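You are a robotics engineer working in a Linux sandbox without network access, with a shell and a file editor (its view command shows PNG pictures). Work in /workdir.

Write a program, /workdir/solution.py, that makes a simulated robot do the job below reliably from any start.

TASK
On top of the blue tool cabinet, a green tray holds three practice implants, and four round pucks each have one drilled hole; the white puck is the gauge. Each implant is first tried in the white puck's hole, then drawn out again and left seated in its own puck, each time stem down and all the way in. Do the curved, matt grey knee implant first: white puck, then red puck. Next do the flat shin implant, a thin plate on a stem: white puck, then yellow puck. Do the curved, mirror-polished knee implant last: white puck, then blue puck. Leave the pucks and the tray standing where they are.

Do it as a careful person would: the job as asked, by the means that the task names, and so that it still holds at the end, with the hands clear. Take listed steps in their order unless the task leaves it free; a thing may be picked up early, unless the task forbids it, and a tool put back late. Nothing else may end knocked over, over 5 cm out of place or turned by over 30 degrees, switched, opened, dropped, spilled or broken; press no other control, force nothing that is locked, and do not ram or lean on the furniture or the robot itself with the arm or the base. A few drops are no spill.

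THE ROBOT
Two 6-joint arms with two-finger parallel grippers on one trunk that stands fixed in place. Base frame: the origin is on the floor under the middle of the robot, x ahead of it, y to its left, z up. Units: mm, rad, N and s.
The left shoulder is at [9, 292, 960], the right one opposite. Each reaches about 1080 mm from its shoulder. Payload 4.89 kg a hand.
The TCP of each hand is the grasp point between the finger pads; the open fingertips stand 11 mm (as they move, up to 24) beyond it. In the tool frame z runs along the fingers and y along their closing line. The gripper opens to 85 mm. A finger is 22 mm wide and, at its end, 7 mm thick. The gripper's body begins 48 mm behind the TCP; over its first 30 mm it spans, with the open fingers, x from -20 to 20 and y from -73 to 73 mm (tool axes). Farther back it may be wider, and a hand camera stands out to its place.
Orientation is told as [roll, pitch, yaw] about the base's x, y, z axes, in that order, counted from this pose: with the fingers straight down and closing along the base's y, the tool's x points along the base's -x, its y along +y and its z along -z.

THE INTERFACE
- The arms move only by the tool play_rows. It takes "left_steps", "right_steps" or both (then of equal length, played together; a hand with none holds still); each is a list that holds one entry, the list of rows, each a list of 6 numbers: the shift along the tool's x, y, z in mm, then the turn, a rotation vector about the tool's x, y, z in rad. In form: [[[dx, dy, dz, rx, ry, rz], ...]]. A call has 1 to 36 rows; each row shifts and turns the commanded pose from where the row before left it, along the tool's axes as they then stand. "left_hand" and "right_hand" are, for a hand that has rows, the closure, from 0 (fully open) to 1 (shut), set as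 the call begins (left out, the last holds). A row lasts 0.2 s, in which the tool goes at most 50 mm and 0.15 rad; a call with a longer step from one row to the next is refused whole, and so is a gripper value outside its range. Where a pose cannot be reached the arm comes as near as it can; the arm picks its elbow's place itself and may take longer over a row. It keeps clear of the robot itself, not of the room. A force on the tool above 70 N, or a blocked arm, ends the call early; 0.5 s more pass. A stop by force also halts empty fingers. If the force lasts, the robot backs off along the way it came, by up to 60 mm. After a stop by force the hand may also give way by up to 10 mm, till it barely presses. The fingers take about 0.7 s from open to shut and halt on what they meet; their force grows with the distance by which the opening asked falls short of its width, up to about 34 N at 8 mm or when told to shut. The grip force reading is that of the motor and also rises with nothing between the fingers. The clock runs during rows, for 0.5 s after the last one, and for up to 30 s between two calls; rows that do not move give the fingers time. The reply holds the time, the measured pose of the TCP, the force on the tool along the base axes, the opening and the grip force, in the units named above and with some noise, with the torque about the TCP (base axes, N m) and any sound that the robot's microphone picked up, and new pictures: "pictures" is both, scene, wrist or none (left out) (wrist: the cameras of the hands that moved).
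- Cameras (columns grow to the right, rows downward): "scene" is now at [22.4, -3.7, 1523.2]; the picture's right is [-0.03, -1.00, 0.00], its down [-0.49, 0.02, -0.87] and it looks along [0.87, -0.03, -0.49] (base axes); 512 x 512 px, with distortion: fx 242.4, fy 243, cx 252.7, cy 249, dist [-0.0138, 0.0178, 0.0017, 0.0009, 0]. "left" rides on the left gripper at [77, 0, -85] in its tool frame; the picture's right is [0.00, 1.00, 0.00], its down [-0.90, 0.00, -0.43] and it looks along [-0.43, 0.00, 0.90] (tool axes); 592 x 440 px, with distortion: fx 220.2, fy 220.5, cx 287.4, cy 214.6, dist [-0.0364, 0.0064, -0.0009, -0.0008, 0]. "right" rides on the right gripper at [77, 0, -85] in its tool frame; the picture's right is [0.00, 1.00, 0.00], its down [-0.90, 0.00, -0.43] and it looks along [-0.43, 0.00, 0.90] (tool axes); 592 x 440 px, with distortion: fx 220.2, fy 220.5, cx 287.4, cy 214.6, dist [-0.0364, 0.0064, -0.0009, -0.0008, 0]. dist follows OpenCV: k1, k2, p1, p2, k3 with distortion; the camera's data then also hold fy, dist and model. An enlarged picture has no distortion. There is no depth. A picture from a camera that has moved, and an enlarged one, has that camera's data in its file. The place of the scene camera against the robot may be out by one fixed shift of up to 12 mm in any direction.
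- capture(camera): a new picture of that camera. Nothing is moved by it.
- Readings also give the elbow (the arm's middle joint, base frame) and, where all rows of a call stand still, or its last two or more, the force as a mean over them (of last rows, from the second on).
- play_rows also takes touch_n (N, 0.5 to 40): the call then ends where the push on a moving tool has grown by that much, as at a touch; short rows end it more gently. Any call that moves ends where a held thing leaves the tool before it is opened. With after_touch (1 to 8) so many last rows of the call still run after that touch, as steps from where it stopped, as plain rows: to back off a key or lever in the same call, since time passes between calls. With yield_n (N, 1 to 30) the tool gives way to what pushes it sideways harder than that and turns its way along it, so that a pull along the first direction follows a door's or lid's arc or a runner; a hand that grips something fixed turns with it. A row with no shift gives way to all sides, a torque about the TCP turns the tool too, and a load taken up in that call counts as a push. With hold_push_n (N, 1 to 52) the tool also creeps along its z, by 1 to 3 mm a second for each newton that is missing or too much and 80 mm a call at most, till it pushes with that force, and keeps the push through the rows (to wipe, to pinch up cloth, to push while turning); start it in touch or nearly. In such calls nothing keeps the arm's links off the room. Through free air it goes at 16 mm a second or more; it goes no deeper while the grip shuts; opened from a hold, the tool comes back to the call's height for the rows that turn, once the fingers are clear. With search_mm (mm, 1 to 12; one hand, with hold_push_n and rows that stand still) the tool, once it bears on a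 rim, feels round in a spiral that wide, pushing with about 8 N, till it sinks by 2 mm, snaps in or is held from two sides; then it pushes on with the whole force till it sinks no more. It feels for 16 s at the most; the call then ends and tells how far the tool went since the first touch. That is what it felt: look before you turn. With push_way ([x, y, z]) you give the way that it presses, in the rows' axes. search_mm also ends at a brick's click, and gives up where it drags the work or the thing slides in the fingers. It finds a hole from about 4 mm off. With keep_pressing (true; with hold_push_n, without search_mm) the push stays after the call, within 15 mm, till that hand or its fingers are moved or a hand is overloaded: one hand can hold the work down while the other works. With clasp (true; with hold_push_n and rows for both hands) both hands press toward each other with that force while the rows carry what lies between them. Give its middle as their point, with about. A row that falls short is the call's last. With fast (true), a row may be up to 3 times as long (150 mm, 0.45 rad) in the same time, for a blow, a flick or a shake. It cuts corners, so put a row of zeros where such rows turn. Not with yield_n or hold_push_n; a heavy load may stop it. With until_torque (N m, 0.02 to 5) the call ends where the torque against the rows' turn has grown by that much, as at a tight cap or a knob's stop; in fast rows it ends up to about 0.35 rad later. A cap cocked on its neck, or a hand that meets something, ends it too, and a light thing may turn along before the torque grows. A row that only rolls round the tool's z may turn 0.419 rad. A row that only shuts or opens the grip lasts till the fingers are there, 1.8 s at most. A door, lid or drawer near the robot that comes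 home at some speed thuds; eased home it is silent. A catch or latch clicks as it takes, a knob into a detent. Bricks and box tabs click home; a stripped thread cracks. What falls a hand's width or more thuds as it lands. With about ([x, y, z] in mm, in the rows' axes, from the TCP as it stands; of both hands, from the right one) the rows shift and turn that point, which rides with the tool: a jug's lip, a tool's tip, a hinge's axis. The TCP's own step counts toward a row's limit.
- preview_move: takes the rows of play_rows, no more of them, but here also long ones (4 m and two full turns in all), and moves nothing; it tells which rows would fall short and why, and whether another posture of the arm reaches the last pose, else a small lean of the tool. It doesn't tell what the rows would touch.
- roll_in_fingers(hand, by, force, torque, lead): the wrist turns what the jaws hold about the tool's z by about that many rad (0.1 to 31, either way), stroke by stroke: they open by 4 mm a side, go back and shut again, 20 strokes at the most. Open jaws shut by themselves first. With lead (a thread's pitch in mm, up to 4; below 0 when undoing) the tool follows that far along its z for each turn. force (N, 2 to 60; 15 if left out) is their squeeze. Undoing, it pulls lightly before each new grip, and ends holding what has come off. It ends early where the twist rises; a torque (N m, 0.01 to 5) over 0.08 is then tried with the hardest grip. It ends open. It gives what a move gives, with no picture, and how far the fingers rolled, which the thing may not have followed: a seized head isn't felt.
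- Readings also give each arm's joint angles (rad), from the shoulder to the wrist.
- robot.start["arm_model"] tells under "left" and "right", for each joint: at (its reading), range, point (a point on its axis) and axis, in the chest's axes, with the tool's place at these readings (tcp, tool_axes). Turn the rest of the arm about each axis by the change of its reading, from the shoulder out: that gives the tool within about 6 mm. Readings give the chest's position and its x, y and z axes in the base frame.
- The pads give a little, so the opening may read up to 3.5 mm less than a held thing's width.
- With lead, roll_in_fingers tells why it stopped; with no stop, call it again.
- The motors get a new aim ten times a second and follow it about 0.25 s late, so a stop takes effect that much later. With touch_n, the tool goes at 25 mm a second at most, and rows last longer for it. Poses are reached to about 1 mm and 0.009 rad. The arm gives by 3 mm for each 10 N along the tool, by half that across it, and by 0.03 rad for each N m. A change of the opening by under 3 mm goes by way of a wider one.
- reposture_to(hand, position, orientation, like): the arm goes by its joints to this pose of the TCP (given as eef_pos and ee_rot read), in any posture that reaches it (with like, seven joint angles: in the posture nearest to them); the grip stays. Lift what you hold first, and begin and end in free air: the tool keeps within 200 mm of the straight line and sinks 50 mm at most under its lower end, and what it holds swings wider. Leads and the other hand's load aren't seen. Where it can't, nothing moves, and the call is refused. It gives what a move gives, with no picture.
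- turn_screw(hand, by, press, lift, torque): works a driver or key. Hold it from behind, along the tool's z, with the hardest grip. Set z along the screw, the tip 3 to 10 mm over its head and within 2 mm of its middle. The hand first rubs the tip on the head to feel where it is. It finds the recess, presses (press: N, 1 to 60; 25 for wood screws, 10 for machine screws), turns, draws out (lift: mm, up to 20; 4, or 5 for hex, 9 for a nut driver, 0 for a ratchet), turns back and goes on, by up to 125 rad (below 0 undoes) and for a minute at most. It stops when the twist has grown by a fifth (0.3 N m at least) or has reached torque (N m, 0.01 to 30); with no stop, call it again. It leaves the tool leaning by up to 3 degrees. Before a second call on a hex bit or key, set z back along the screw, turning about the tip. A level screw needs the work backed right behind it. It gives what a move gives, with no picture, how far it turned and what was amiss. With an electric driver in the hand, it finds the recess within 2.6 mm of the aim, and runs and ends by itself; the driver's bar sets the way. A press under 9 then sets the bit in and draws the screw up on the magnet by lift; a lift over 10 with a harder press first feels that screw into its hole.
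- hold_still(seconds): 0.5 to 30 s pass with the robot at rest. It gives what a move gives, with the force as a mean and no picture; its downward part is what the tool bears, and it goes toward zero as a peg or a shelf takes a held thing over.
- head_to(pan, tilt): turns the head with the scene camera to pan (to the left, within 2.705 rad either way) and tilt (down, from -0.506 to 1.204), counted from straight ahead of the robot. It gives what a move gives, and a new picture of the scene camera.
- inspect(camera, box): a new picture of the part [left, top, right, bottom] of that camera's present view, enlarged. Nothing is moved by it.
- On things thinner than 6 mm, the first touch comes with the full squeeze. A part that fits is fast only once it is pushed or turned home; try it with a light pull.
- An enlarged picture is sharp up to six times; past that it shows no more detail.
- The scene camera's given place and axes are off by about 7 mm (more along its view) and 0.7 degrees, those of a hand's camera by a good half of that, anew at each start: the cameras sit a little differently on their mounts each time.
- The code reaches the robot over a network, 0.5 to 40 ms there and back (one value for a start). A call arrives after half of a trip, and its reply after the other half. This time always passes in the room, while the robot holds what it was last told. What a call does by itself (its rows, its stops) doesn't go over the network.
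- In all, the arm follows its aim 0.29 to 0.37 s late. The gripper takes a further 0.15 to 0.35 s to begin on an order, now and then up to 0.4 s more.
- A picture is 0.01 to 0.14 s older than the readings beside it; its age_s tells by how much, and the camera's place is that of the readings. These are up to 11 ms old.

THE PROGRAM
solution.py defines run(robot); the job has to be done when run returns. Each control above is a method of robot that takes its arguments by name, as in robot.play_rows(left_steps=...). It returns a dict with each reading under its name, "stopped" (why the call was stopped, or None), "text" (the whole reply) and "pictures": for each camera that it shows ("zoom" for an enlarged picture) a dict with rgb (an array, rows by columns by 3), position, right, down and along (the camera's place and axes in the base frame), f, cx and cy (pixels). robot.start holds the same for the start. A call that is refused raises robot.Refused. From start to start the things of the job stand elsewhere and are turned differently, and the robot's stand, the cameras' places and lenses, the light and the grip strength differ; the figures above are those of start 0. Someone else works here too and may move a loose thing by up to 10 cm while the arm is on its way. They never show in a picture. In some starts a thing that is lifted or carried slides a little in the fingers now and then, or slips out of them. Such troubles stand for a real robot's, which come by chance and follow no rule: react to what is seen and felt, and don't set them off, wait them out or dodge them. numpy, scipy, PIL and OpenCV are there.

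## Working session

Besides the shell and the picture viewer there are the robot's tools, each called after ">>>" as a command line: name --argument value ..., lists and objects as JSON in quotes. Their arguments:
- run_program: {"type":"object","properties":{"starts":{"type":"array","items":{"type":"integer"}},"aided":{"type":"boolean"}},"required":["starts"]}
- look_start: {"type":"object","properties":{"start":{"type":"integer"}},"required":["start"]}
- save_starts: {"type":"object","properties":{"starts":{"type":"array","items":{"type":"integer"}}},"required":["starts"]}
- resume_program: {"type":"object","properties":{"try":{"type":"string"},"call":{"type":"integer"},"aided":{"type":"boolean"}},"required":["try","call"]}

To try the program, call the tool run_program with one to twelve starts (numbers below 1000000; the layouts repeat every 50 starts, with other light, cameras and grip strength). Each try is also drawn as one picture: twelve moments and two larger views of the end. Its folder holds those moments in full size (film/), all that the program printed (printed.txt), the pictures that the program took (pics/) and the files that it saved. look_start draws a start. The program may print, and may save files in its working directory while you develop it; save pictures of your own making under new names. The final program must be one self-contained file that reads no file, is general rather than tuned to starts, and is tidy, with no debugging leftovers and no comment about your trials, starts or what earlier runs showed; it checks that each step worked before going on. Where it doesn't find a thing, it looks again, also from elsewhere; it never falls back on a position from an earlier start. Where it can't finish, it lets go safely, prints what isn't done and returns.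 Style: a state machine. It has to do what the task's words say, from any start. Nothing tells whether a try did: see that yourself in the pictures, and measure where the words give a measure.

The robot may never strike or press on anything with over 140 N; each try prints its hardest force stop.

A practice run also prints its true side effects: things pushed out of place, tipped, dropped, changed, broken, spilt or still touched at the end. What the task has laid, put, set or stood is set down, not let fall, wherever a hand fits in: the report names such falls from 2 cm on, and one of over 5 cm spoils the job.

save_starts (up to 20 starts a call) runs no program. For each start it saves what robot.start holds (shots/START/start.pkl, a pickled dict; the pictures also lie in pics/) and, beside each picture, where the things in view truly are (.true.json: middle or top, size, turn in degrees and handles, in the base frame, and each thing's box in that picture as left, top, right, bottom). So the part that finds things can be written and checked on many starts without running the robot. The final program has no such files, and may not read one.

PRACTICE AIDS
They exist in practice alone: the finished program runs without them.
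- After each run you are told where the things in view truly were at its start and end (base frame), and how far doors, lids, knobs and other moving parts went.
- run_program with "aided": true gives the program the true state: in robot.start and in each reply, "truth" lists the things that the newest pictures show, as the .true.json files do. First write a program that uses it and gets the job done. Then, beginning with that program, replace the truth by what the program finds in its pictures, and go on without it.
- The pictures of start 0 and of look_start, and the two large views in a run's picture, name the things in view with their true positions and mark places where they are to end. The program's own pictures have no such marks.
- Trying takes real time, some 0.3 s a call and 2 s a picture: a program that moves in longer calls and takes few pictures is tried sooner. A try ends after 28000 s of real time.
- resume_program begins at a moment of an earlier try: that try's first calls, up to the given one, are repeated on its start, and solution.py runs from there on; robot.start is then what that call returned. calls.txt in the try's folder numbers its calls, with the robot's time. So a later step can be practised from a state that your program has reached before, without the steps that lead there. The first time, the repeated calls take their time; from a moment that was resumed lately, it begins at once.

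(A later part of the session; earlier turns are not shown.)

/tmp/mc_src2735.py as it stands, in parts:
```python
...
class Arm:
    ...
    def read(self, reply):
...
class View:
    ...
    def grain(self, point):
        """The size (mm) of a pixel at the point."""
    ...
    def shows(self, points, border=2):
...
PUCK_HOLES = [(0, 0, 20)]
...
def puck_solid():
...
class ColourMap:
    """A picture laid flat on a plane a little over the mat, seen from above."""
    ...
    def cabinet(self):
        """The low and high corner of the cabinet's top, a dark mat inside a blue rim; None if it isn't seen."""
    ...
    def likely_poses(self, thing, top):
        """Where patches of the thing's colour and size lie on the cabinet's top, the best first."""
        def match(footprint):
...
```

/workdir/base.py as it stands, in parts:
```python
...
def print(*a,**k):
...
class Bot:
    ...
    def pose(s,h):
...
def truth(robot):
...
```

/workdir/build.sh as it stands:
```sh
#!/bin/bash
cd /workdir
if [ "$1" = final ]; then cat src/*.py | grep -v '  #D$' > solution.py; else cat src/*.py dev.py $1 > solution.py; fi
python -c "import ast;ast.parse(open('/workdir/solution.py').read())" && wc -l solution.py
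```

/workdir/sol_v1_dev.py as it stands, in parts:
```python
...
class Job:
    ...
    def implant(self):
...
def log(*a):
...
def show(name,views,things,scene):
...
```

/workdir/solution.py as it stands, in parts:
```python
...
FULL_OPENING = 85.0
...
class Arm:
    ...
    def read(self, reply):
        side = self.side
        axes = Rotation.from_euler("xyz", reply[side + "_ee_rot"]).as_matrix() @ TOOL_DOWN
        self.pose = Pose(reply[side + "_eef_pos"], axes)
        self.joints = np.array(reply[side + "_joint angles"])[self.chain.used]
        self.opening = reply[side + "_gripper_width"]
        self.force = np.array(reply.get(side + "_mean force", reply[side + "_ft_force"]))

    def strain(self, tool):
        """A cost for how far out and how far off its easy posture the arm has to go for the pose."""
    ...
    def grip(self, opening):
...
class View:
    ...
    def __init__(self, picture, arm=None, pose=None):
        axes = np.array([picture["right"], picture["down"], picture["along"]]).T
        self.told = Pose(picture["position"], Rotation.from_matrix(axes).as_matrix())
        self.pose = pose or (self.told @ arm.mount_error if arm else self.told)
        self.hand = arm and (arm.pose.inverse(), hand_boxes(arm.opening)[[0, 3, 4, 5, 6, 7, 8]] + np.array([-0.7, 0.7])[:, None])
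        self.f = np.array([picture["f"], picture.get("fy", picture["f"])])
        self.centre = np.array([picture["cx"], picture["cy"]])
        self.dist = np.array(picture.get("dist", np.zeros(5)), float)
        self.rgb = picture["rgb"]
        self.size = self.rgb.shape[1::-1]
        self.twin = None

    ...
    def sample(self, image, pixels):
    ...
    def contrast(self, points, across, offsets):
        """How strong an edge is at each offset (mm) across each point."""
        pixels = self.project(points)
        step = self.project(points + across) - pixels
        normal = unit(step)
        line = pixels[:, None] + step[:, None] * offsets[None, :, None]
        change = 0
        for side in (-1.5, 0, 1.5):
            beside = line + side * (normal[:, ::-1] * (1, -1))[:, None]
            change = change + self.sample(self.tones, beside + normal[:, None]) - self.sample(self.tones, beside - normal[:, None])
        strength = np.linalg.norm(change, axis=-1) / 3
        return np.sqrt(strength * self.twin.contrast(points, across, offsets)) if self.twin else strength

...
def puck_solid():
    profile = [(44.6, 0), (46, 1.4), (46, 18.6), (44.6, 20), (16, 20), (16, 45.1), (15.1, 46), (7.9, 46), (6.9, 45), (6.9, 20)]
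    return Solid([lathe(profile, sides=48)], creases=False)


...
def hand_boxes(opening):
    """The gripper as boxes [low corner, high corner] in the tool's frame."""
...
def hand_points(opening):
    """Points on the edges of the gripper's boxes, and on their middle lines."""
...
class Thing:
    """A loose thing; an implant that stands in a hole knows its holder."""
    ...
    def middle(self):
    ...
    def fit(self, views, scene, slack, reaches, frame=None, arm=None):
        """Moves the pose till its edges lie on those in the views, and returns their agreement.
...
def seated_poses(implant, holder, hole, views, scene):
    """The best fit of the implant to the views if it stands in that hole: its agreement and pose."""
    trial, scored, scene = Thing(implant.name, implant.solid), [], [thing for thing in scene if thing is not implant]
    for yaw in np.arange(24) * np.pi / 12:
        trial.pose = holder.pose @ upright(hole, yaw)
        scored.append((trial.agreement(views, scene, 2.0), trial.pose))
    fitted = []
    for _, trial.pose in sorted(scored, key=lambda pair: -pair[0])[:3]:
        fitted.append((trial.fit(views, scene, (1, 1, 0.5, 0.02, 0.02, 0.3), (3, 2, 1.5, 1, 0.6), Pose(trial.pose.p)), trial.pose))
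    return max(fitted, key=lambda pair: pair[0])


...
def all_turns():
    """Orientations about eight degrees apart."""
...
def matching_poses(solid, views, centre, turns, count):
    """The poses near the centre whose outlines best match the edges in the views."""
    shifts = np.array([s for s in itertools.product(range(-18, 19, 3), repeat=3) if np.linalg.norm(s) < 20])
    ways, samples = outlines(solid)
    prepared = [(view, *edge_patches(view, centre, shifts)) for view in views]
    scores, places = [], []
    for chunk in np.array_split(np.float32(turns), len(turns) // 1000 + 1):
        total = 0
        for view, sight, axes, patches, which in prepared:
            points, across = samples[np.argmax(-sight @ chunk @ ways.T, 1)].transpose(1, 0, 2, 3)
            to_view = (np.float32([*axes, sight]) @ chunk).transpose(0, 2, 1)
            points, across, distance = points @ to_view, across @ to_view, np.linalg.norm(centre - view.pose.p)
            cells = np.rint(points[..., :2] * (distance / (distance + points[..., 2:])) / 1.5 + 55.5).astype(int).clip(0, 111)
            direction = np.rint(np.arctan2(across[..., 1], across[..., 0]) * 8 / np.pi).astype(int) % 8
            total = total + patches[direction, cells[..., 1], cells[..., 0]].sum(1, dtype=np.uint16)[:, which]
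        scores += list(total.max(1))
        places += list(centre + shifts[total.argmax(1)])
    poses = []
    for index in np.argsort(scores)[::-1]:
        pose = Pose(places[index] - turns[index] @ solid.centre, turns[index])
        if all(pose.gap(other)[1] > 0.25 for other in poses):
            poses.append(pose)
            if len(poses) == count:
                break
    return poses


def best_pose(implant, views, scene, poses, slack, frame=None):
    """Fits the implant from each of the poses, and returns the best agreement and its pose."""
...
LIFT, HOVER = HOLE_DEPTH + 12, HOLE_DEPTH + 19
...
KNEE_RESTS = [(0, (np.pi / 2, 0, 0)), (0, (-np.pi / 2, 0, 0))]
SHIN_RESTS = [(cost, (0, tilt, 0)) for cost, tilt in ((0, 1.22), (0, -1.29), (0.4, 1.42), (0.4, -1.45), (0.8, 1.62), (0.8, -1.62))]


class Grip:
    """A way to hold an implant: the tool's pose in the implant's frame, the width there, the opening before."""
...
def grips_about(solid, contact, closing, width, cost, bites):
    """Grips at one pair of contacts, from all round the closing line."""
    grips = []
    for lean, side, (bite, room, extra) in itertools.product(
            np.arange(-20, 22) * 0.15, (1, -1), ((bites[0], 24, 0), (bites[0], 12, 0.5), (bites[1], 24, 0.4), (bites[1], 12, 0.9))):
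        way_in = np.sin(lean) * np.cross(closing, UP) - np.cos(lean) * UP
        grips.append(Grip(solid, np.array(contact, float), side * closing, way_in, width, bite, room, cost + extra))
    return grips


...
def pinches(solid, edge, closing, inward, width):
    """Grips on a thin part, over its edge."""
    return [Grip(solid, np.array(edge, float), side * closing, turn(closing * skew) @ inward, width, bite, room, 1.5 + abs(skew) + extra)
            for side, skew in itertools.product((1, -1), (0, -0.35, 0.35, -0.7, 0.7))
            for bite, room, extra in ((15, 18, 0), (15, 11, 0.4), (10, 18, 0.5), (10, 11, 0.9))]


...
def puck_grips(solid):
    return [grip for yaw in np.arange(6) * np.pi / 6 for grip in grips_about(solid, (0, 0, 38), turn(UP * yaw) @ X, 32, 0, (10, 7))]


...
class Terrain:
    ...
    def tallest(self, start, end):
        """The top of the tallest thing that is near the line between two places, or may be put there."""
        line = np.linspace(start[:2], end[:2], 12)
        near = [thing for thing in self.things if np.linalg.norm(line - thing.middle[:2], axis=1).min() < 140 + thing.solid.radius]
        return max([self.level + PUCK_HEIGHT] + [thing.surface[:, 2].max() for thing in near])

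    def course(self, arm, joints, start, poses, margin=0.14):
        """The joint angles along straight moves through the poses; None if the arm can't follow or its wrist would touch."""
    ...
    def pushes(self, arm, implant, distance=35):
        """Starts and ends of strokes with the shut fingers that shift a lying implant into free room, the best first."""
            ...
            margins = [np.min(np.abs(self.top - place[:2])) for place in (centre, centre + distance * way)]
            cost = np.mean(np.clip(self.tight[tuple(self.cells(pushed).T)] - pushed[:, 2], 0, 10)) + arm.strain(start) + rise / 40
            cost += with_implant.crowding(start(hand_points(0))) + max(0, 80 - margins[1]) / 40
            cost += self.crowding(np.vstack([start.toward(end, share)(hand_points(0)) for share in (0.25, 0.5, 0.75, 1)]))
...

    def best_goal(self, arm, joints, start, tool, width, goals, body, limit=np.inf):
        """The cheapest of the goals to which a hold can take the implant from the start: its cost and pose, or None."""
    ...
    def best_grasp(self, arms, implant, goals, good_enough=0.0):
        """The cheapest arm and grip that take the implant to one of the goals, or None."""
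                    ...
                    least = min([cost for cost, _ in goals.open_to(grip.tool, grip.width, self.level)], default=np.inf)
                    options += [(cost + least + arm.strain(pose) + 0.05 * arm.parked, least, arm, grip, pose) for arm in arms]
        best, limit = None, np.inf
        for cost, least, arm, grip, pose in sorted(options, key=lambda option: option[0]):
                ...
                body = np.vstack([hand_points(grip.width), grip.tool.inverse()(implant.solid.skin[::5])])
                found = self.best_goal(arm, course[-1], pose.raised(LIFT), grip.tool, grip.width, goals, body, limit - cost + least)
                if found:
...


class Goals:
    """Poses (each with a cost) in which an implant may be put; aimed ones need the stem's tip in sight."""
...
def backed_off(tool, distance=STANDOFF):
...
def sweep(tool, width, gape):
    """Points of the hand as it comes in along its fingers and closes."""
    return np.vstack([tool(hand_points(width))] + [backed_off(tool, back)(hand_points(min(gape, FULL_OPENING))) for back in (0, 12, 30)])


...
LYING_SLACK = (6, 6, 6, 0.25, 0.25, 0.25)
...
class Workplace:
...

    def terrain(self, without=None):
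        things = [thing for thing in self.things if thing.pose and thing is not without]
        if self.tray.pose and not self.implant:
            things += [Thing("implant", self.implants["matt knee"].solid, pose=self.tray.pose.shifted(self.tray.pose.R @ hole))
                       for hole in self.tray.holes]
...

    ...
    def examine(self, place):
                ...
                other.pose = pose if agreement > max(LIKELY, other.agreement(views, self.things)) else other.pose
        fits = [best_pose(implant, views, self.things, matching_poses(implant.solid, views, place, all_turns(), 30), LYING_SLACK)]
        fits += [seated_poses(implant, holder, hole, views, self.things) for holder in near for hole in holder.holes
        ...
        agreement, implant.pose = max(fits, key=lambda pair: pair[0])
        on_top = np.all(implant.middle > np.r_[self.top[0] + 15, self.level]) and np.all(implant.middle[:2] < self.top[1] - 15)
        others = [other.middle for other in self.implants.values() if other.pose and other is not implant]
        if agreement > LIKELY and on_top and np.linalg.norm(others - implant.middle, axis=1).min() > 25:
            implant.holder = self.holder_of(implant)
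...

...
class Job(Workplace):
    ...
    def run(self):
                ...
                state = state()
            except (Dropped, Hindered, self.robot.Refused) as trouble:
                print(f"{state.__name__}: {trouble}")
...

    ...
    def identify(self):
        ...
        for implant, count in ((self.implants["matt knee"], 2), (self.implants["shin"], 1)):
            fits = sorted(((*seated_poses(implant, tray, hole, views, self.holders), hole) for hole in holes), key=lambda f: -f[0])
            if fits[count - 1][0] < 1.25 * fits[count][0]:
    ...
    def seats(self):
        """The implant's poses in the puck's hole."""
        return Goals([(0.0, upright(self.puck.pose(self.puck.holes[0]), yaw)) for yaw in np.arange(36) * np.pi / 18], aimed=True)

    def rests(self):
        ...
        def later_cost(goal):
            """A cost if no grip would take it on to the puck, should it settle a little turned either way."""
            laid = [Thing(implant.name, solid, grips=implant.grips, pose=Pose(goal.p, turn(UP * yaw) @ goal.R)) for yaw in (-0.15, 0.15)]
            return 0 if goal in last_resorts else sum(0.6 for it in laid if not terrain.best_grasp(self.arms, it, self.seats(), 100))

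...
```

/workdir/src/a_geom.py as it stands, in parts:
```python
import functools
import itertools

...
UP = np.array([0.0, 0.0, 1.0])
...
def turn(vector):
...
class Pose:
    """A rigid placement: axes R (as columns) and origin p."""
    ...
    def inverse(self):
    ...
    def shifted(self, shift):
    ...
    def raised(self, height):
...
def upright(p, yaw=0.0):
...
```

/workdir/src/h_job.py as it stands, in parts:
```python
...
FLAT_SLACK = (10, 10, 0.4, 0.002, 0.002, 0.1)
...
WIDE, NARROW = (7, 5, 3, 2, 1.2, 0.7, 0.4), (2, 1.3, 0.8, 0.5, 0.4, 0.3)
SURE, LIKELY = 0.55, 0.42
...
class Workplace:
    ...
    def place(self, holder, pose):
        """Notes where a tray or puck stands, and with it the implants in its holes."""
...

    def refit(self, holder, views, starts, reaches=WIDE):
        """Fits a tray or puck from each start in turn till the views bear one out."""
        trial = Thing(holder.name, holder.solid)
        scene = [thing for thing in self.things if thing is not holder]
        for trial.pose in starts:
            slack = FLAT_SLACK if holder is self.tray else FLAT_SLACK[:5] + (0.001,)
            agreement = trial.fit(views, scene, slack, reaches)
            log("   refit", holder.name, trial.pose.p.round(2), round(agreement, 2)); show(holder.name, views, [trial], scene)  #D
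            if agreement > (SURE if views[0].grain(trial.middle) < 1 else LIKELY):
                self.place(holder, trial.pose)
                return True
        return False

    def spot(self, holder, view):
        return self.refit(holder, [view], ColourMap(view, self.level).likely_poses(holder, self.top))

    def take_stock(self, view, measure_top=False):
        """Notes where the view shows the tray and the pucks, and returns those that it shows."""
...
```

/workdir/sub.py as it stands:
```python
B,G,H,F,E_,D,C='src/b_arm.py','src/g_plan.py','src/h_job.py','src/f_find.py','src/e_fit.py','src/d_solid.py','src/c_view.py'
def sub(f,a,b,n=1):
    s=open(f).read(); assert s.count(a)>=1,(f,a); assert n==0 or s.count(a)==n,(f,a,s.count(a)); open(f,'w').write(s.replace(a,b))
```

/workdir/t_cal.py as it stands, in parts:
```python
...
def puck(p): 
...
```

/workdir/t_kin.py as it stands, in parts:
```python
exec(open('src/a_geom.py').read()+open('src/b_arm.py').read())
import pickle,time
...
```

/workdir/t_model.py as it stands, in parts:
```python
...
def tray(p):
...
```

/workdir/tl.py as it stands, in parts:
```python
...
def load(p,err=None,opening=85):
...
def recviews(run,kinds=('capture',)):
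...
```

```bash
cd /workdir && python - <<'EOF'
from sub import *
A='src/a_geom.py'
sub(A,'import functools\n','''"""Tries each practice implant in the white gauge puck, then leaves it seated in its own puck.

Things are found by colour and measured by fitting their shapes to the edges in the cameras' pictures.
The state machine is the class Job, at the end:

    at first     survey > calibrate > overview > identify
    each step    plan > approach > grasp > lift > carry > align > insert > release
    on trouble   search (find the implant again), lay_down (for a better grip), nudge (into open room)
    at last      tidy and slide (if a fall has knocked a puck aside) > finish
"""

import functools
''')
sub(B,'''reply[side + "_ft_force"]))\n''','''reply[side + "_ft_force"]))  #D\n''')
sub(C,'''        self.hand = arm and (arm.pose.inverse(), hand_boxes(arm.opening)[[0, 3, 4, 5, 6, 7, 8]] + np.array([-0.7, 0.7])[:, None])''',
'''        self.hand = arm and (arm.pose.inverse(), hand_boxes(arm.opening)[[0, 3, 4, 5, 6, 7, 8]] + [[-0.7], [0.7]])''')
sub(C,'''            change = change + self.sample(self.tones, beside + normal[:, None]) - self.sample(self.tones, beside - normal[:, None])''',
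'''            ahead, behind = (self.sample(self.tones, beside + way * normal[:, None]) for way in (1, -1))
            change = change + ahead - behind''')
sub(D,'''(16, 20), (16, 45.1), (15.1, 46), (7.9, 46)''','''(16, 20),
               (16, 45.1), (15.1, 46), (7.9, 46)''')
sub(F,'''        fitted.append((trial.fit(views, scene, (1, 1, 0.5, 0.02, 0.02, 0.3), (3, 2, 1.5, 1, 0.6), Pose(trial.pose.p)), trial.pose))''',
'''        agreement = trial.fit(views, scene, (1, 1, 0.5, 0.02, 0.02, 0.3), (3, 2, 1.5, 1, 0.6), Pose(trial.pose.p))
        fitted.append((agreement, trial.pose))''')
sub(F,'''            cells = np.rint(points[..., :2] * (distance / (distance + points[..., 2:])) / 1.5 + 55.5).astype(int).clip(0, 111)''',
'''            flat = points[..., :2] * (distance / (distance + points[..., 2:]))
            cells = np.rint(flat / 1.5 + 55.5).astype(int).clip(0, 111)''')
sub(G,'''SHIN_RESTS = [(cost, (0, tilt, 0)) for cost, tilt in''','''SHIN_RESTS = [(cost, (0, tilt, 0))
              for cost, tilt in''')
sub(G,'''    grips = []
    for lean, side, (bite, room, extra) in itertools.product(
            np.arange(-20, 22) * 0.15, (1, -1), ((bites[0], 24, 0), (bites[0], 12, 0.5), (bites[1], 24, 0.4), (bites[1], 12, 0.9))):''',
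'''    grips, manners = [], ((bites[0], 24, 0), (bites[0], 12, 0.5), (bites[1], 24, 0.4), (bites[1], 12, 0.9))
    for lean, side, (bite, room, extra) in itertools.product(np.arange(-20, 22) * 0.15, (1, -1), manners):''')
sub(G,'''    return [Grip(solid, np.array(edge, float), side * closing, turn(closing * skew) @ inward, width, bite, room, 1.5 + abs(skew) + extra)''',
'''    return [Grip(solid, edge, side * closing, turn(closing * skew) @ inward, width, bite, room, 1.5 + abs(skew) + extra)''')
sub(G,'''Grip(solid, np.array(contact, float), side * closing''','''Grip(solid, contact, side * closing''')
sub(G,'''    return [grip for yaw in np.arange(6) * np.pi / 6 for grip in''','''    return [grip for yaw in np.arange(6) * np.pi / 6
            for grip in''')
sub(G,'''        near = [thing for thing in self.things if np.linalg.norm(line''','''        near = [thing for thing in self.things
                if np.linalg.norm(line''')
sub(G,'''            cost = np.mean(np.clip(self.tight[tuple(self.cells(pushed).T)] - pushed[:, 2], 0, 10)) + arm.strain(start) + rise / 40''',
'''            cost = np.mean(np.clip(self.tight[tuple(self.cells(pushed).T)] - pushed[:, 2], 0, 10))
            cost += arm.strain(start) + rise / 40''')
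sub(G,'''least, arm, grip, pose) for arm in arms]''','''least, arm, grip, pose)
                                for arm in arms]''')
sub(G,'''                found = self.best_goal(arm, course[-1], pose.raised(LIFT), grip.tool, grip.width, goals, body, limit - cost + least)''',
'''                budget = limit - cost + least
                found = self.best_goal(arm, course[-1], pose.raised(LIFT), grip.tool, grip.width, goals, body, budget)''')
sub(G,'''    return np.vstack([tool(hand_points(width))] + [backed_off(tool, back)(hand_points(min(gape, FULL_OPENING))) for back in (0, 12, 30)])''',
'''    open_hand = hand_points(min(gape, FULL_OPENING))
    return np.vstack([tool(hand_points(width))] + [backed_off(tool, back)(open_hand) for back in (0, 12, 30)])''')
sub(H,'''    def terrain(self, without=None):
''','''    def terrain(self, without=None):
        """The obstacles; till work begins, each hole of the tray is taken to hold a tall implant."""
''')
sub(H,'''            things += [Thing("implant", self.implants["matt knee"].solid, pose=self.tray.pose.shifted(self.tray.pose.R @ hole))''',
'''            things += [Thing("implant", self.implants["matt knee"].solid, pose=self.tray.pose @ upright(hole))''')
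sub(H,'''        fits = [best_pose(implant, views, self.things, matching_poses(implant.solid, views, place, all_turns(), 30), LYING_SLACK)]''',
'''        matches = matching_poses(implant.solid, views, place, all_turns(), 30)
        fits = [best_pose(implant, views, self.things, matches, LYING_SLACK)]''')
sub(H,'''        on_top = np.all(implant.middle > np.r_[self.top[0] + 15, self.level]) and np.all(implant.middle[:2] < self.top[1] - 15)''',
'''        middle = implant.middle
        on_top = np.all(middle > np.r_[self.top[0] + 15, self.level]) and np.all(middle[:2] < self.top[1] - 15)''')
sub(H,'np.linalg.norm(others - implant.middle, axis=1)','np.linalg.norm(others - middle, axis=1)')
sub(H,'''            fits = sorted(((*seated_poses(implant, tray, hole, views, self.holders), hole) for hole in holes), key=lambda f: -f[0])''',
'''            fits = [(*seated_poses(implant, tray, hole, views, self.holders), hole) for hole in holes]
            fits.sort(key=lambda fit: -fit[0])''')
sub(H,'''        return Goals([(0.0, upright(self.puck.pose(self.puck.holes[0]), yaw)) for yaw in np.arange(36) * np.pi / 18], aimed=True)''',
'''        floor = self.puck.pose(self.puck.holes[0])
        return Goals([(0.0, upright(floor, yaw)) for yaw in np.arange(36) * np.pi / 18], aimed=True)''')
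sub(H,'''            laid = [Thing(implant.name, solid, grips=implant.grips, pose=Pose(goal.p, turn(UP * yaw) @ goal.R)) for yaw in (-0.15, 0.15)]
            return 0 if goal in last_resorts else sum(0.6 for it in laid if not terrain.best_grasp(self.arms, it, self.seats(), 100))''',
'''            outcomes = [Thing(implant.name, solid, grips=implant.grips, pose=Pose(goal.p, turn(UP * yaw) @ goal.R))
                        for yaw in (-0.15, 0.15) if goal not in last_resorts]
            return sum(0.6 for laid in outcomes if not terrain.best_grasp(self.arms, laid, self.seats(), 100))''')
sub(H,'except (Dropped, Hindered, self.robot.Refused) as trouble:','except (Dropped, Hindered, self.robot.Refused, ValueError, cv2.error) as trouble:')
EOF
./build.sh final && awk 'length>125' solution.py | wc -l; export OMP_NUM_THREADS=1 OPENBLAS_NUM_THREADS=1; (timeout 200 python mc.py nominal | head -6 | cut -c1-120) & python replay.py runs/024_start256; wait; timeout 200 python t_stock.py $(seq 0 29) $(seq 50 64) | cut -c1-120
```

```text
1754 solution.py
0
The matt knee is seated in the white puck.
The matt knee is seated in the red puck.
The shin is seated in the white puck.
The shin is seated in the yellow puck.
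The polished knee is seated in the white puck.
The polished knee is seated in the blue puck.
0 0 ['l60', 'r60', 'r43', 'l43', 'l60', 'l60'] 0 0 6
1 0 ['r60', 'r60', 'r43', 'r43', 'r60', 'r60'] 0 0 4
2 0 ['l60', 'r60', 'r43', 'l43', 'l60', 'l60'] 0 0 4
3 0 ['r60', 'r60', 'r43', 'r43', 'r60', 'r60'] 0 0 4
4 0 ['r60', 'r60', 'r43', 'r43', 'r60', 'r60'] 0 0 4
5 0 ['r60', 'r60', 'r43', 'r43', 'l60', 'l60'] 0 0 4
0 s: g30 w28 r43 y40 b35 | l: g6 w5 -R -Y b7 | r: g3 w4 -R -Y -B
1 s: g5 w4 r8 y7 b21 | l: g9 w5 -R -Y b6 | r: g5 w7 r6 -Y b8
2 s: g17 w15 r19 y18 b17 | l: -G w5 -R y5 b3 | r: g3 w1 r2 -Y -B
3 s: g18 w21 r35 y30 b31 | l: g4 w5 -R y8 b7 | r: g3 w3 r2 -Y b2
4 s: g23 w22 r29 y25 b22 | l: g2 w0 -R y1 b2 | r: g5 w6 r3 y5 -B
5 s: g13 w26 r33 y32 b37 | l: g3 w0 -R y6 b4 | r: g5 w5 r5 -Y -B
6 s: g8 w7 r9 y9 b7 | l: g4 w3 -R -Y b4 | r: g8 w8 r8 y9 b8
7 s: g26 w34 r41 y41 b44 | l: g1 w4 -R -Y b7 | r: g4 w24 r14 y17 b34
8 s: g? w14 r11 y13 b20 | l: g? w1 -R y3 b2 | r: g? w3 r1 y1 -B
9 s: g21 w22 r21 y25 b28 | l: g3 w2 r5 y4 b4 | r: g8 w9 r10 -Y b11
10 s: g5 w10 r12 y12 b16 | l: g3 w4 -R y4 b5 | r: g2 w4 r2 -Y b4
11 s: g14 w13 r16 y16 b19 | l: g5 w4 -R y4 b3 | r: g1 w7 r8 -Y b12
12 s: g9 w11 r9 y11 b13 | l: g0 w3 -R y6 b10 | r: g2 w8 r4 -Y b11
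13 s: g8 w8 r14 y12 b10 | l: g9 w7 -R y8 b6 | r: g4 w2 r5 -Y b2
14 s: g22 w21 r29 y27 b27 | l: g4 w0 -R y4 b5 | r: g4 w5 r4 y5 -B
15 s: g5 w5 r11 y8 b8 | l: g4 w3 -R y3 b3 | r: g5 w8 r4 -Y b8
16 s: g3 w3 r6 y3 b1 | l: g4 w2 -R y4 b3 | r: g3 w5 r9 -Y b8
17 s: g8 w7 r8 y7 b8 | l: g0 w2 -R y2 b4 | r: g4 w4 r7 -Y b6
18 s: g13 w15 r21 y21 b27 | l: g10 w7 -R y13 b11 | r: g3 w11 r9 y10 -B
19 s: g? w23 r17 y25 b301 | l: g? w6 -R -Y b7 | r: g? w412 r9 y8 -B
20 s: g10 w9 r7 y7 b8 | l: g2 w3 -R y5 b4 | r: g0 w2 r0 y1 b3
21 s: g4 w4 r7 y6 b15 | l: g9 w10 -R -Y b9 | r: g4 w5 r5 -Y b6
22 s: g12 w19 r34 y31 b34 | l: -G w6 -R y8 b11 | r: g6 w9 r9 y11 b12
23 s: g8 w11 r10 y11 b183 | l: -G w4 -R -Y -B | r: g6 w4 r7 y5 -B
24 s: g29 w32 r52 y44 b41 | l: g3 w4 -R y5 b5 | r: g6 w10 r6 -Y b14
25 s: g25 w33 r51 y45 b52 | l: g8 w9 -R y14 b11 | r: g8 w7 r13 -Y b11
26 s: g15 w14 r28 y23 b21 | l: g7 w7 -R y12 b12 | r: g12 w8 r4 -Y b9
27 s: g20 w23 r25 y26 b32 | l: g4 w4 -R y5 b6 | r: g9 w8 r12 y11 b10
28 s: g10 w11 r10 y10 b12 | l: g5 w5 -R y7 b6 | r: g3 w11 r5 -Y b11
29 s: g18 w16 r19 y17 b17 | l: g14 w12 -R y13 b11 | r: g1 w5 r2 -Y -B
50 s: g? w4 r12 y10 b8 | l: g? w3 -R y5 b4 | r: g? w7 r20 -Y -BTraceback (most recent call last):
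  File "/workdir/mc.py", line 96, in <module>
    if job: t=time.time(); tr=drive(job,job.plan,0); job.park(); out(s,len(job.steps),tr,job.robot.short,job.robot.rep,round(time.time()-t),flush=True)
                                                                 ~~~^^^^^^^^^^^^^^^^^^^^^^^^^^^^^^^^^^^^^^^^^^^^^^^^^^^^^^^^^^^^^^^^^^^^^^^^^^^^^^^^^^^
BrokenPipeError: [Errno 32] Broken pipe
Exception ignored on flushing sys.stdout:
BrokenPipeError: [Errno 32] Broken pipe
Traceback (most recent call last):
  File "/workdir/t_stock.py", line 6, in <module>
    r=R(); r.start=st=pickle.load(open(f'shots/{s}/start.pkl','rb')); out=[]
                                  ~~~~^^^^^^^^^^^^^^^^^^^^^^^^^^^^^
FileNotFoundError: [Errno 2] No such file or directory: 'shots/51/start.pkl'
```

```bash
cd /workdir && cat > t_w3.py <<'EOF'
from tl import *
import tl,collections
S={h:Thing(h,puck_solid(),h,PUCK_HOLES) for h in ('white','red','yellow','blue')}
out=[]; tl.log=lambda *a: out.append(a[2])
rows=[]
for d in sys.argv[2:]:
    if not glob.glob(d+'/rec.pkl'): continue
    L=open(d+'/log.txt').read(); truth={}
    for h in S:
        m=re.findall(r'refit %s puck \[(.*?)\] (0\.[7-9]\d*)'%h,L)
        truth[h]=np.array([[float(x) for x in k[0].split()][:2] for k in m])
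    for v in recviews(d)[:6]:
        cm=ColourMap(v,960); top=cm.cabinet()
        if top is None: continue
        for h,t in S.items():
            out.clear(); P=cm.likely_poses(t,top); sc=sorted([s for s,_ in out[0]])[::-1]
            for s,p in zip(sc,P):
                t.pose=p; a=t.fit([v],[],FLAT_SLACK[:5]+(0.001,),WIDE)
                rows.append((h,np.linalg.norm(truth[h]-t.pose.p[:2],axis=1).min(),s,a,np.mean(v.shows(t.surface)),v.grain(t.middle),d,v.call))
pickle.dump(rows,open(sys.argv[1],'wb'))
EOF
export OMP_NUM_THREADS=1 OPENBLAS_NUM_THREADS=1; python t_w3.py /tmp/a.pkl runs/024_* runs/025_* runs/021_* & python t_w3.py /tmp/b.pkl runs/016_* runs/014_* runs/015_*; wait; python - <<'EOF'
import pickle,numpy as np
R=pickle.load(open('/tmp/a.pkl','rb'))+pickle.load(open('/tmp/b.pkl','rb'))
g=sorted([r for r in R if r[1]<15],key=lambda r:r[3]); b=sorted([r for r in R if r[1]>=15],key=lambda r:-r[3]); print(len(g),len(b))
f=lambda r:'%s d%.0f score %.2f agree %.2f shown %.2f grain %.1f %s %d'%r
print(np.percentile([r[3] for r in g],[1,2,5,10,20,50]).round(2))
for r in g[:12]: print('good',f(r))
for r in b[:14]: print('bad ',f(r))
EOF
```

```text
813 724
[0.46 0.6  0.69 0.73 0.76 0.81]
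good blue d12 score 0.38 agree 0.25 shown 0.63 grain 1.5 runs/024_start200 4
good white d10 score 0.78 agree 0.28 shown 1.00 grain 1.7 runs/016_start27 25
good yellow d12 score 0.39 agree 0.34 shown 0.49 grain 1.8 runs/014_start0 4
good blue d14 score 0.53 agree 0.37 shown 0.75 grain 1.4 runs/016_start29 4
good red d10 score 0.58 agree 0.38 shown 0.79 grain 1.9 runs/021_start173 92
good white d14 score 0.62 agree 0.43 shown 1.00 grain 1.7 runs/016_start28 25
good blue d6 score 0.52 agree 0.43 shown 0.84 grain 2.1 runs/025_start323 37
good yellow d9 score 0.42 agree 0.43 shown 0.46 grain 1.9 runs/015_start18 28
good blue d6 score 0.53 agree 0.44 shown 0.81 grain 2.1 runs/025_start323 37
good blue d10 score 0.74 agree 0.54 shown 0.84 grain 1.8 runs/021_start159 47
good blue d1 score 0.50 agree 0.54 shown 1.00 grain 1.2 runs/015_start16 44
good red d11 score 0.45 agree 0.58 shown 0.59 grain 2.3 runs/024_start200 30
bad  white d22 score 0.61 agree 0.57 shown 1.00 grain 1.8 runs/021_start155 25
bad  white d269 score 0.44 agree 0.52 shown 0.86 grain 1.7 runs/015_start18 28
bad  white d309 score 0.30 agree 0.50 shown 0.58 grain 1.5 runs/016_start29 4
bad  blue d509 score 0.19 agree 0.49 shown 0.83 grain 1.9 runs/021_start175 28
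bad  blue d31 score 0.53 agree 0.49 shown 0.87 grain 2.2 runs/021_start173 23
bad  white d17 score 0.72 agree 0.48 shown 1.00 grain 1.8 runs/015_start16 25
bad  blue d66 score 0.32 agree 0.48 shown 0.88 grain 2.2 runs/016_start21 23
bad  white d419 score 0.27 agree 0.48 shown 1.00 grain 1.8 runs/025_start311 10
bad  blue d35 score 0.52 agree 0.47 shown 0.83 grain 2.2 runs/021_start173 23
bad  white d242 score 0.47 agree 0.45 shown 0.97 grain 0.9 runs/025_start313 6
bad  white d142 score 0.45 agree 0.45 shown 1.00 grain 1.6 runs/016_start21 25
bad  red d33 score 0.30 agree 0.45 shown 0.47 grain 2.2 runs/025_start325 30
bad  blue d545 score 0.21 agree 0.44 shown 0.83 grain 1.6 runs/016_start27 4
bad  white d245 score 0.31 agree 0.44 shown 0.84 grain 1.7 runs/025_start323 155
```

```bash
cd /workdir && python - <<'EOF'
import glob,re,collections,numpy as np
D=collections.defaultdict(list)
for f in glob.glob('runs/01[4-8]*/log.txt')+glob.glob('runs/02*/log.txt'):
    st=None
    for l in open(f):
        if l.startswith('=='): st=l.split()[1]
        m=re.match(r'\s+refit (\w+).*?\] (\S+)',l)
        if m and float(m[2])>0.42 and st in('survey','calibrate','overview','identify'): D[st,m[1]].append(float(m[2]))
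for k in sorted(D): print(k,len(D[k]),np.sort(D[k])[:14],np.median(D[k]))
EOF
```

```text
('calibrate', 'blue') 81 [0.5  0.51 0.54 0.57 0.6  0.64 0.64 0.66 0.67 0.68 0.69 0.71 0.71 0.73] 0.77
('calibrate', 'red') 20 [0.67 0.68 0.72 0.78 0.79 0.79 0.8  0.8  0.81 0.81 0.81 0.81 0.81 0.81] 0.81
('calibrate', 'tray') 25 [0.44 0.47 0.51 0.57 0.57 0.59 0.6  0.61 0.61 0.62 0.62 0.62 0.62 0.62] 0.62
('calibrate', 'white') 118 [0.43 0.45 0.45 0.49 0.49 0.5  0.51 0.51 0.52 0.52 0.52 0.52 0.53 0.53] 0.805
('calibrate', 'yellow') 96 [0.49 0.5  0.5  0.53 0.66 0.66 0.67 0.67 0.69 0.69 0.7  0.71 0.75 0.76] 0.85
('identify', 'tray') 128 [0.44 0.44 0.44 0.56 0.57 0.58 0.58 0.58 0.58 0.58 0.58 0.58 0.58 0.59] 0.62
('overview', 'blue') 58 [0.46 0.48 0.64 0.65 0.67 0.67 0.69 0.71 0.71 0.71 0.71 0.72 0.72 0.72] 0.78
('overview', 'red') 99 [0.69 0.7  0.71 0.71 0.72 0.72 0.72 0.72 0.72 0.73 0.73 0.73 0.73 0.73] 0.77
('overview', 'tray') 116 [0.43 0.44 0.46 0.47 0.48 0.49 0.51 0.55 0.57 0.57 0.59 0.6  0.6  0.61] 0.69
('overview', 'white') 128 [0.43 0.44 0.48 0.57 0.62 0.74 0.74 0.75 0.75 0.75 0.75 0.76 0.76 0.76] 0.79
('overview', 'yellow') 105 [0.72 0.75 0.76 0.77 0.77 0.77 0.77 0.79 0.79 0.8  0.8  0.8  0.8  0.8 ] 0.83
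('survey', 'blue') 72 [0.55 0.6  0.62 0.62 0.63 0.64 0.64 0.65 0.66 0.67 0.68 0.69 0.69 0.69] 0.73
('survey', 'red') 72 [0.66 0.67 0.67 0.68 0.68 0.68 0.69 0.69 0.69 0.7  0.7  0.7  0.7  0.71] 0.73
('survey', 'tray') 72 [0.58 0.6  0.61 0.61 0.62 0.62 0.62 0.64 0.64 0.64 0.64 0.64 0.65 0.65] 0.665
('survey', 'white') 72 [0.67 0.67 0.67 0.68 0.68 0.68 0.68 0.68 0.68 0.68 0.68 0.68 0.69 0.71] 0.84
('survey', 'yellow') 72 [0.7  0.75 0.77 0.78 0.79 0.79 0.8  0.8  0.8  0.8  0.8  0.81 0.81 0.81] 0.83
```

```bash
cd /workdir && python - <<'EOF'
import glob,re,collections,numpy as np
T=[]
for f in sorted(glob.glob('runs/01[4-8]*/log.txt')+glob.glob('runs/02*/log.txt')):
    st=None; L=open(f).read().split('\n')
    for i,l in enumerate(L):
        if l.startswith('=='): st=l.split()[1]
        m=re.match(r'\s+refit (\w+).*?\[(.*?)\] (\S+)',l)
        if m and st=='identify': T.append(float(m[3]))
        if m and 0.42<float(m[3])<0.565 and st in('survey','calibrate','overview','identify') and (st!='calibrate' or m[1]=='white'):
            p=np.array(m[2].split(),float)
            nx=[re.match(r'\s+refit %s.*?\[(.*?)\] (\S+)'%m[1],k) for k in L[i+1:]]; nx=[k for k in nx if k and float(k[2])>0.57]
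            print(f[5:-8],st,m[1],m[3],'off',(p-np.array(nx[0][1].split(),float)).round() if nx else None,l[l.find('<'):])
print(np.sort(T)[:40])
EOF
```

```text
014_start10 identify tray 0.44 off [6. 0. 1.] <25>
014_start11 calibrate white 0.52 off [-0.  3.  1.] <12>
014_start12 calibrate white 0.52 off [0. 2. 1.] <6>
014_start13 overview tray 0.49 off [ 2. -2.  0.] <20>
014_start7 calibrate white 0.51 off [-2.  8.  0.] <15>
014_start9 identify tray 0.44 off [6. 0. 0.] <23>
015_start16 overview tray 0.46 off [2. 1. 0.] <20>
015_start16 overview white 0.48 off [-3. 16.  0.] <25>
015_start18 calibrate white 0.52 off [ 2. -2.  0.] <6>
015_start18 calibrate white 0.53 off [ 5.  8. -1.] <11>
015_start19 identify tray 0.44 off [6. 0. 0.] <27>
016_start23 survey blue 0.55 off [11. -1. -0.] <5>
016_start27 overview white 0.44 off [-6. 17.  0.] <24>
016_start28 overview white 0.43 off [-5. 14.  0.] <22>
018_start75 identify tray 0.56 off [-1.  3.  0.] <30> <31>
018_start76 overview tray 0.44 off [-21.   0.   0.] <26>
021_start150 overview tray 0.51 off [-9. -1. -0.] <26>
021_start158 overview tray 0.43 off [-20.   2.  -0.] <26>
021_start173 overview blue 0.48 off [32.  9.  0.] <21>
021_start175 calibrate white 0.5 off [ 1.  2. -1.] <6>
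023_start212 calibrate white 0.51 off [ 2. -1. -1.] <6>
023_start223 calibrate white 0.45 off [0. 3. 2.] <6>
024_start212 calibrate white 0.53 off [ 3. -1. -1.] <6>
024_start267 calibrate white 0.52 off [8. 3. 1.] <13>
024_start277 overview tray 0.55 off [ 7.  0. -0.] <19>
025_start311 calibrate white 0.49 off [ 6.  4. -0.] <21>
025_start311 overview tray 0.47 off [ 2. -1.  0.] <34>
025_start313 calibrate white 0.45 off [ -80. -236.   -0.] <13>
025_start323 calibrate white 0.43 off [  29. -440.   -0.] <8>
025_start323 calibrate white 0.55 off [0. 3. 1.] <24>
025_start323 overview blue 0.46 off [31. 17.  0.] <35>
025_start325 calibrate white 0.49 off [-2. -1. -3.] <6>
025_start326 overview tray 0.48 off [-14.  -0.  -0.] <26>
[0.18 0.21 0.36 0.37 0.39 0.39 0.39 0.4  0.44 0.44 0.44 0.56 0.57 0.58
 0.58 0.58 0.58 0.58 0.58 0.58 0.58 0.59 0.59 0.59 0.59 0.59 0.59 0.59
 0.59 0.59 0.59 0.59 0.6  0.6  0.6  0.6  0.6  0.6  0.6  0.6 ]
```

```bash
cd /workdir && python - <<'EOF'
from sub import *
s=open(H).read(); a=s.index('    def refit(self'); b=s.index('    def spot(self')
s=s[:a]+'''    def refit(self, holder, views, starts, reaches=WIDE):
        """Fits a tray or puck from each start in turn till one fits well; False if the views bear none out."""
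        trial, best, pose = Thing(holder.name, holder.solid), 0.0, None
        scene = [thing for thing in self.things if thing is not holder]
        slack, sure = (FLAT_SLACK, SURE - 0.05) if holder is self.tray else (FLAT_SLACK[:5] + (0.001,), SURE)
        for trial.pose in starts:
            agreement = trial.fit(views, scene, slack, reaches)
            log("   refit", holder.name, trial.pose.p.round(2), round(agreement, 2)); show(holder.name, views, [trial], scene)  #D
            if agreement > max(best, sure if views[0].grain(trial.middle) < 1 else LIKELY):
                best, pose = agreement, trial.pose
            if best > sure + 0.05:
                break
        if pose:
            self.place(holder, pose)
        return bool(pose)

'''+s[b:]
open(H,'w').write(s)
EOF
grep -h "ident \|glitter" runs/02[145]*/log.txt runs/016*/log.txt | python -c "
import sys,re
k=[];s=[];g=[]
for l in sys.stdin:
    v=[float(x) for x in re.findall(r'\((0\.\d+),',l)]
    if 'matt' in l: k.append((round(v[1]/v[2],2),v[1],v[2]))
    elif 'shin' in l: s.append((round(v[0]/v[1],2),v[0],v[1]))
    else: a=[float(x) for x in l.split()[1:3]]; g.append(round(max(a)/min(a),2))
print(sorted(k)[:6],sorted(s)[:6],sorted(g)[:8])"
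python - <<'EOF'
import glob,re,collections,numpy as np
D=collections.defaultdict(list)
for f in glob.glob('/workdir/runs/016*/log.txt')+glob.glob('/workdir/runs/02*/log.txt'):
    for l in open(f):
        if l.startswith('=='): st=l.split()[1]; imp=(re.findall(r"\('(\w+)",l) or ['-'])[0]
        m=re.match(r'\s+(resting|held) (0\.\d+)',l)
        if m: D[m[1],st,imp].append(float(m[2]))
        m=re.match(r'\s+refit (\w+).*?\] (\S+)',l)
        if m and st in('carry','align'): D['refit',st,m[1]].append(float(m[2]))
for k in sorted(D): print(k,len(D[k]),np.sort(D[k])[:7],np.median(D[k]).round(2))
EOF
```

```text
[(1.56, 0.42, 0.27), (1.69, 0.44, 0.26), (1.74, 0.4, 0.23), (1.75, 0.42, 0.24), (1.79, 0.5, 0.28), (1.83, 0.53, 0.29)] [(2.56, 0.64, 0.25), (2.64, 0.66, 0.25), (2.67, 0.72, 0.27), (2.7, 0.73, 0.27), (2.71, 0.76, 0.28), (2.71, 0.76, 0.28)] [4.52, 4.86, 5.01, 5.3, 5.34, 5.45, 5.54, 5.66]
('held', 'align', 'matt') 85 [0.47 0.51 0.57 0.57 0.62 0.63 0.65] 0.8
('held', 'align', 'polished') 73 [0.56 0.6  0.64 0.64 0.66 0.66 0.67] 0.76
('held', 'align', 'shin') 74 [0.66 0.67 0.68 0.69 0.69 0.69 0.69] 0.74
('held', 'carry', 'matt') 78 [0.47 0.58 0.59 0.61 0.63 0.64 0.65] 0.78
('held', 'carry', 'polished') 66 [0.54 0.59 0.59 0.64 0.65 0.65 0.66] 0.73
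('held', 'carry', 'shin') 69 [0.64 0.65 0.65 0.66 0.67 0.68 0.69] 0.75
('held', 'lay_down', 'matt') 17 [0.44 0.66 0.69 0.71 0.72 0.75 0.77] 0.78
('held', 'lay_down', 'polished') 10 [0.59 0.67 0.7  0.72 0.75 0.76 0.78] 0.76
('held', 'lay_down', 'shin') 24 [0.45 0.62 0.62 0.62 0.62 0.62 0.62] 0.66
('held', 'lift', 'matt') 112 [0.58 0.63 0.64 0.64 0.64 0.65 0.66] 0.78
('held', 'lift', 'polished') 92 [0.62 0.62 0.68 0.68 0.69 0.69 0.7 ] 0.79
('held', 'lift', 'shin') 110 [0.64 0.65 0.65 0.66 0.66 0.66 0.66] 0.74
('refit', 'align', 'blue') 35 [0.78 0.83 0.84 0.84 0.85 0.85 0.85] 0.85
('refit', 'align', 'red') 44 [0.84 0.85 0.85 0.85 0.86 0.86 0.86] 0.87
('refit', 'align', 'white') 115 [0.78 0.79 0.8  0.82 0.82 0.83 0.83] 0.86
('refit', 'align', 'yellow') 37 [0.82 0.84 0.84 0.85 0.85 0.85 0.86] 0.87
('refit', 'carry', 'blue') 32 [0.82 0.83 0.84 0.84 0.84 0.84 0.84] 0.86
('refit', 'carry', 'red') 41 [0.81 0.82 0.84 0.84 0.84 0.84 0.84] 0.87
('refit', 'carry', 'white') 106 [0.76 0.77 0.82 0.82 0.82 0.82 0.82] 0.85
('refit', 'carry', 'yellow') 34 [0.82 0.82 0.82 0.83 0.83 0.84 0.84] 0.86
('resting', 'approach', '-') 10 [0.53 0.56 0.68 0.7  0.73 0.75 0.77] 0.74
('resting', 'approach', 'matt') 114 [0.57 0.57 0.59 0.63 0.64 0.64 0.65] 0.73
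('resting', 'approach', 'polished') 98 [0.31 0.37 0.53 0.58 0.59 0.59 0.59] 0.75
('resting', 'approach', 'shin') 113 [0.02 0.03 0.53 0.58 0.58 0.59 0.6 ] 0.72
('resting', 'release', 'matt') 73 [0.5  0.52 0.56 0.59 0.66 0.67 0.68] 0.78
('resting', 'release', 'polished') 65 [0.44 0.54 0.55 0.56 0.56 0.58 0.59] 0.77
('resting', 'release', 'shin') 69 [0.6  0.62 0.62 0.63 0.63 0.64 0.64] 0.75
('resting', 'tidy', '-') 38 [0.52 0.55 0.62 0.64 0.65 0.66 0.66] 0.75
```

```bash
cd /workdir && ./build.sh && rm -rf src_v7 && cp -r src src_v7
```

```text
1823 solution.py
```

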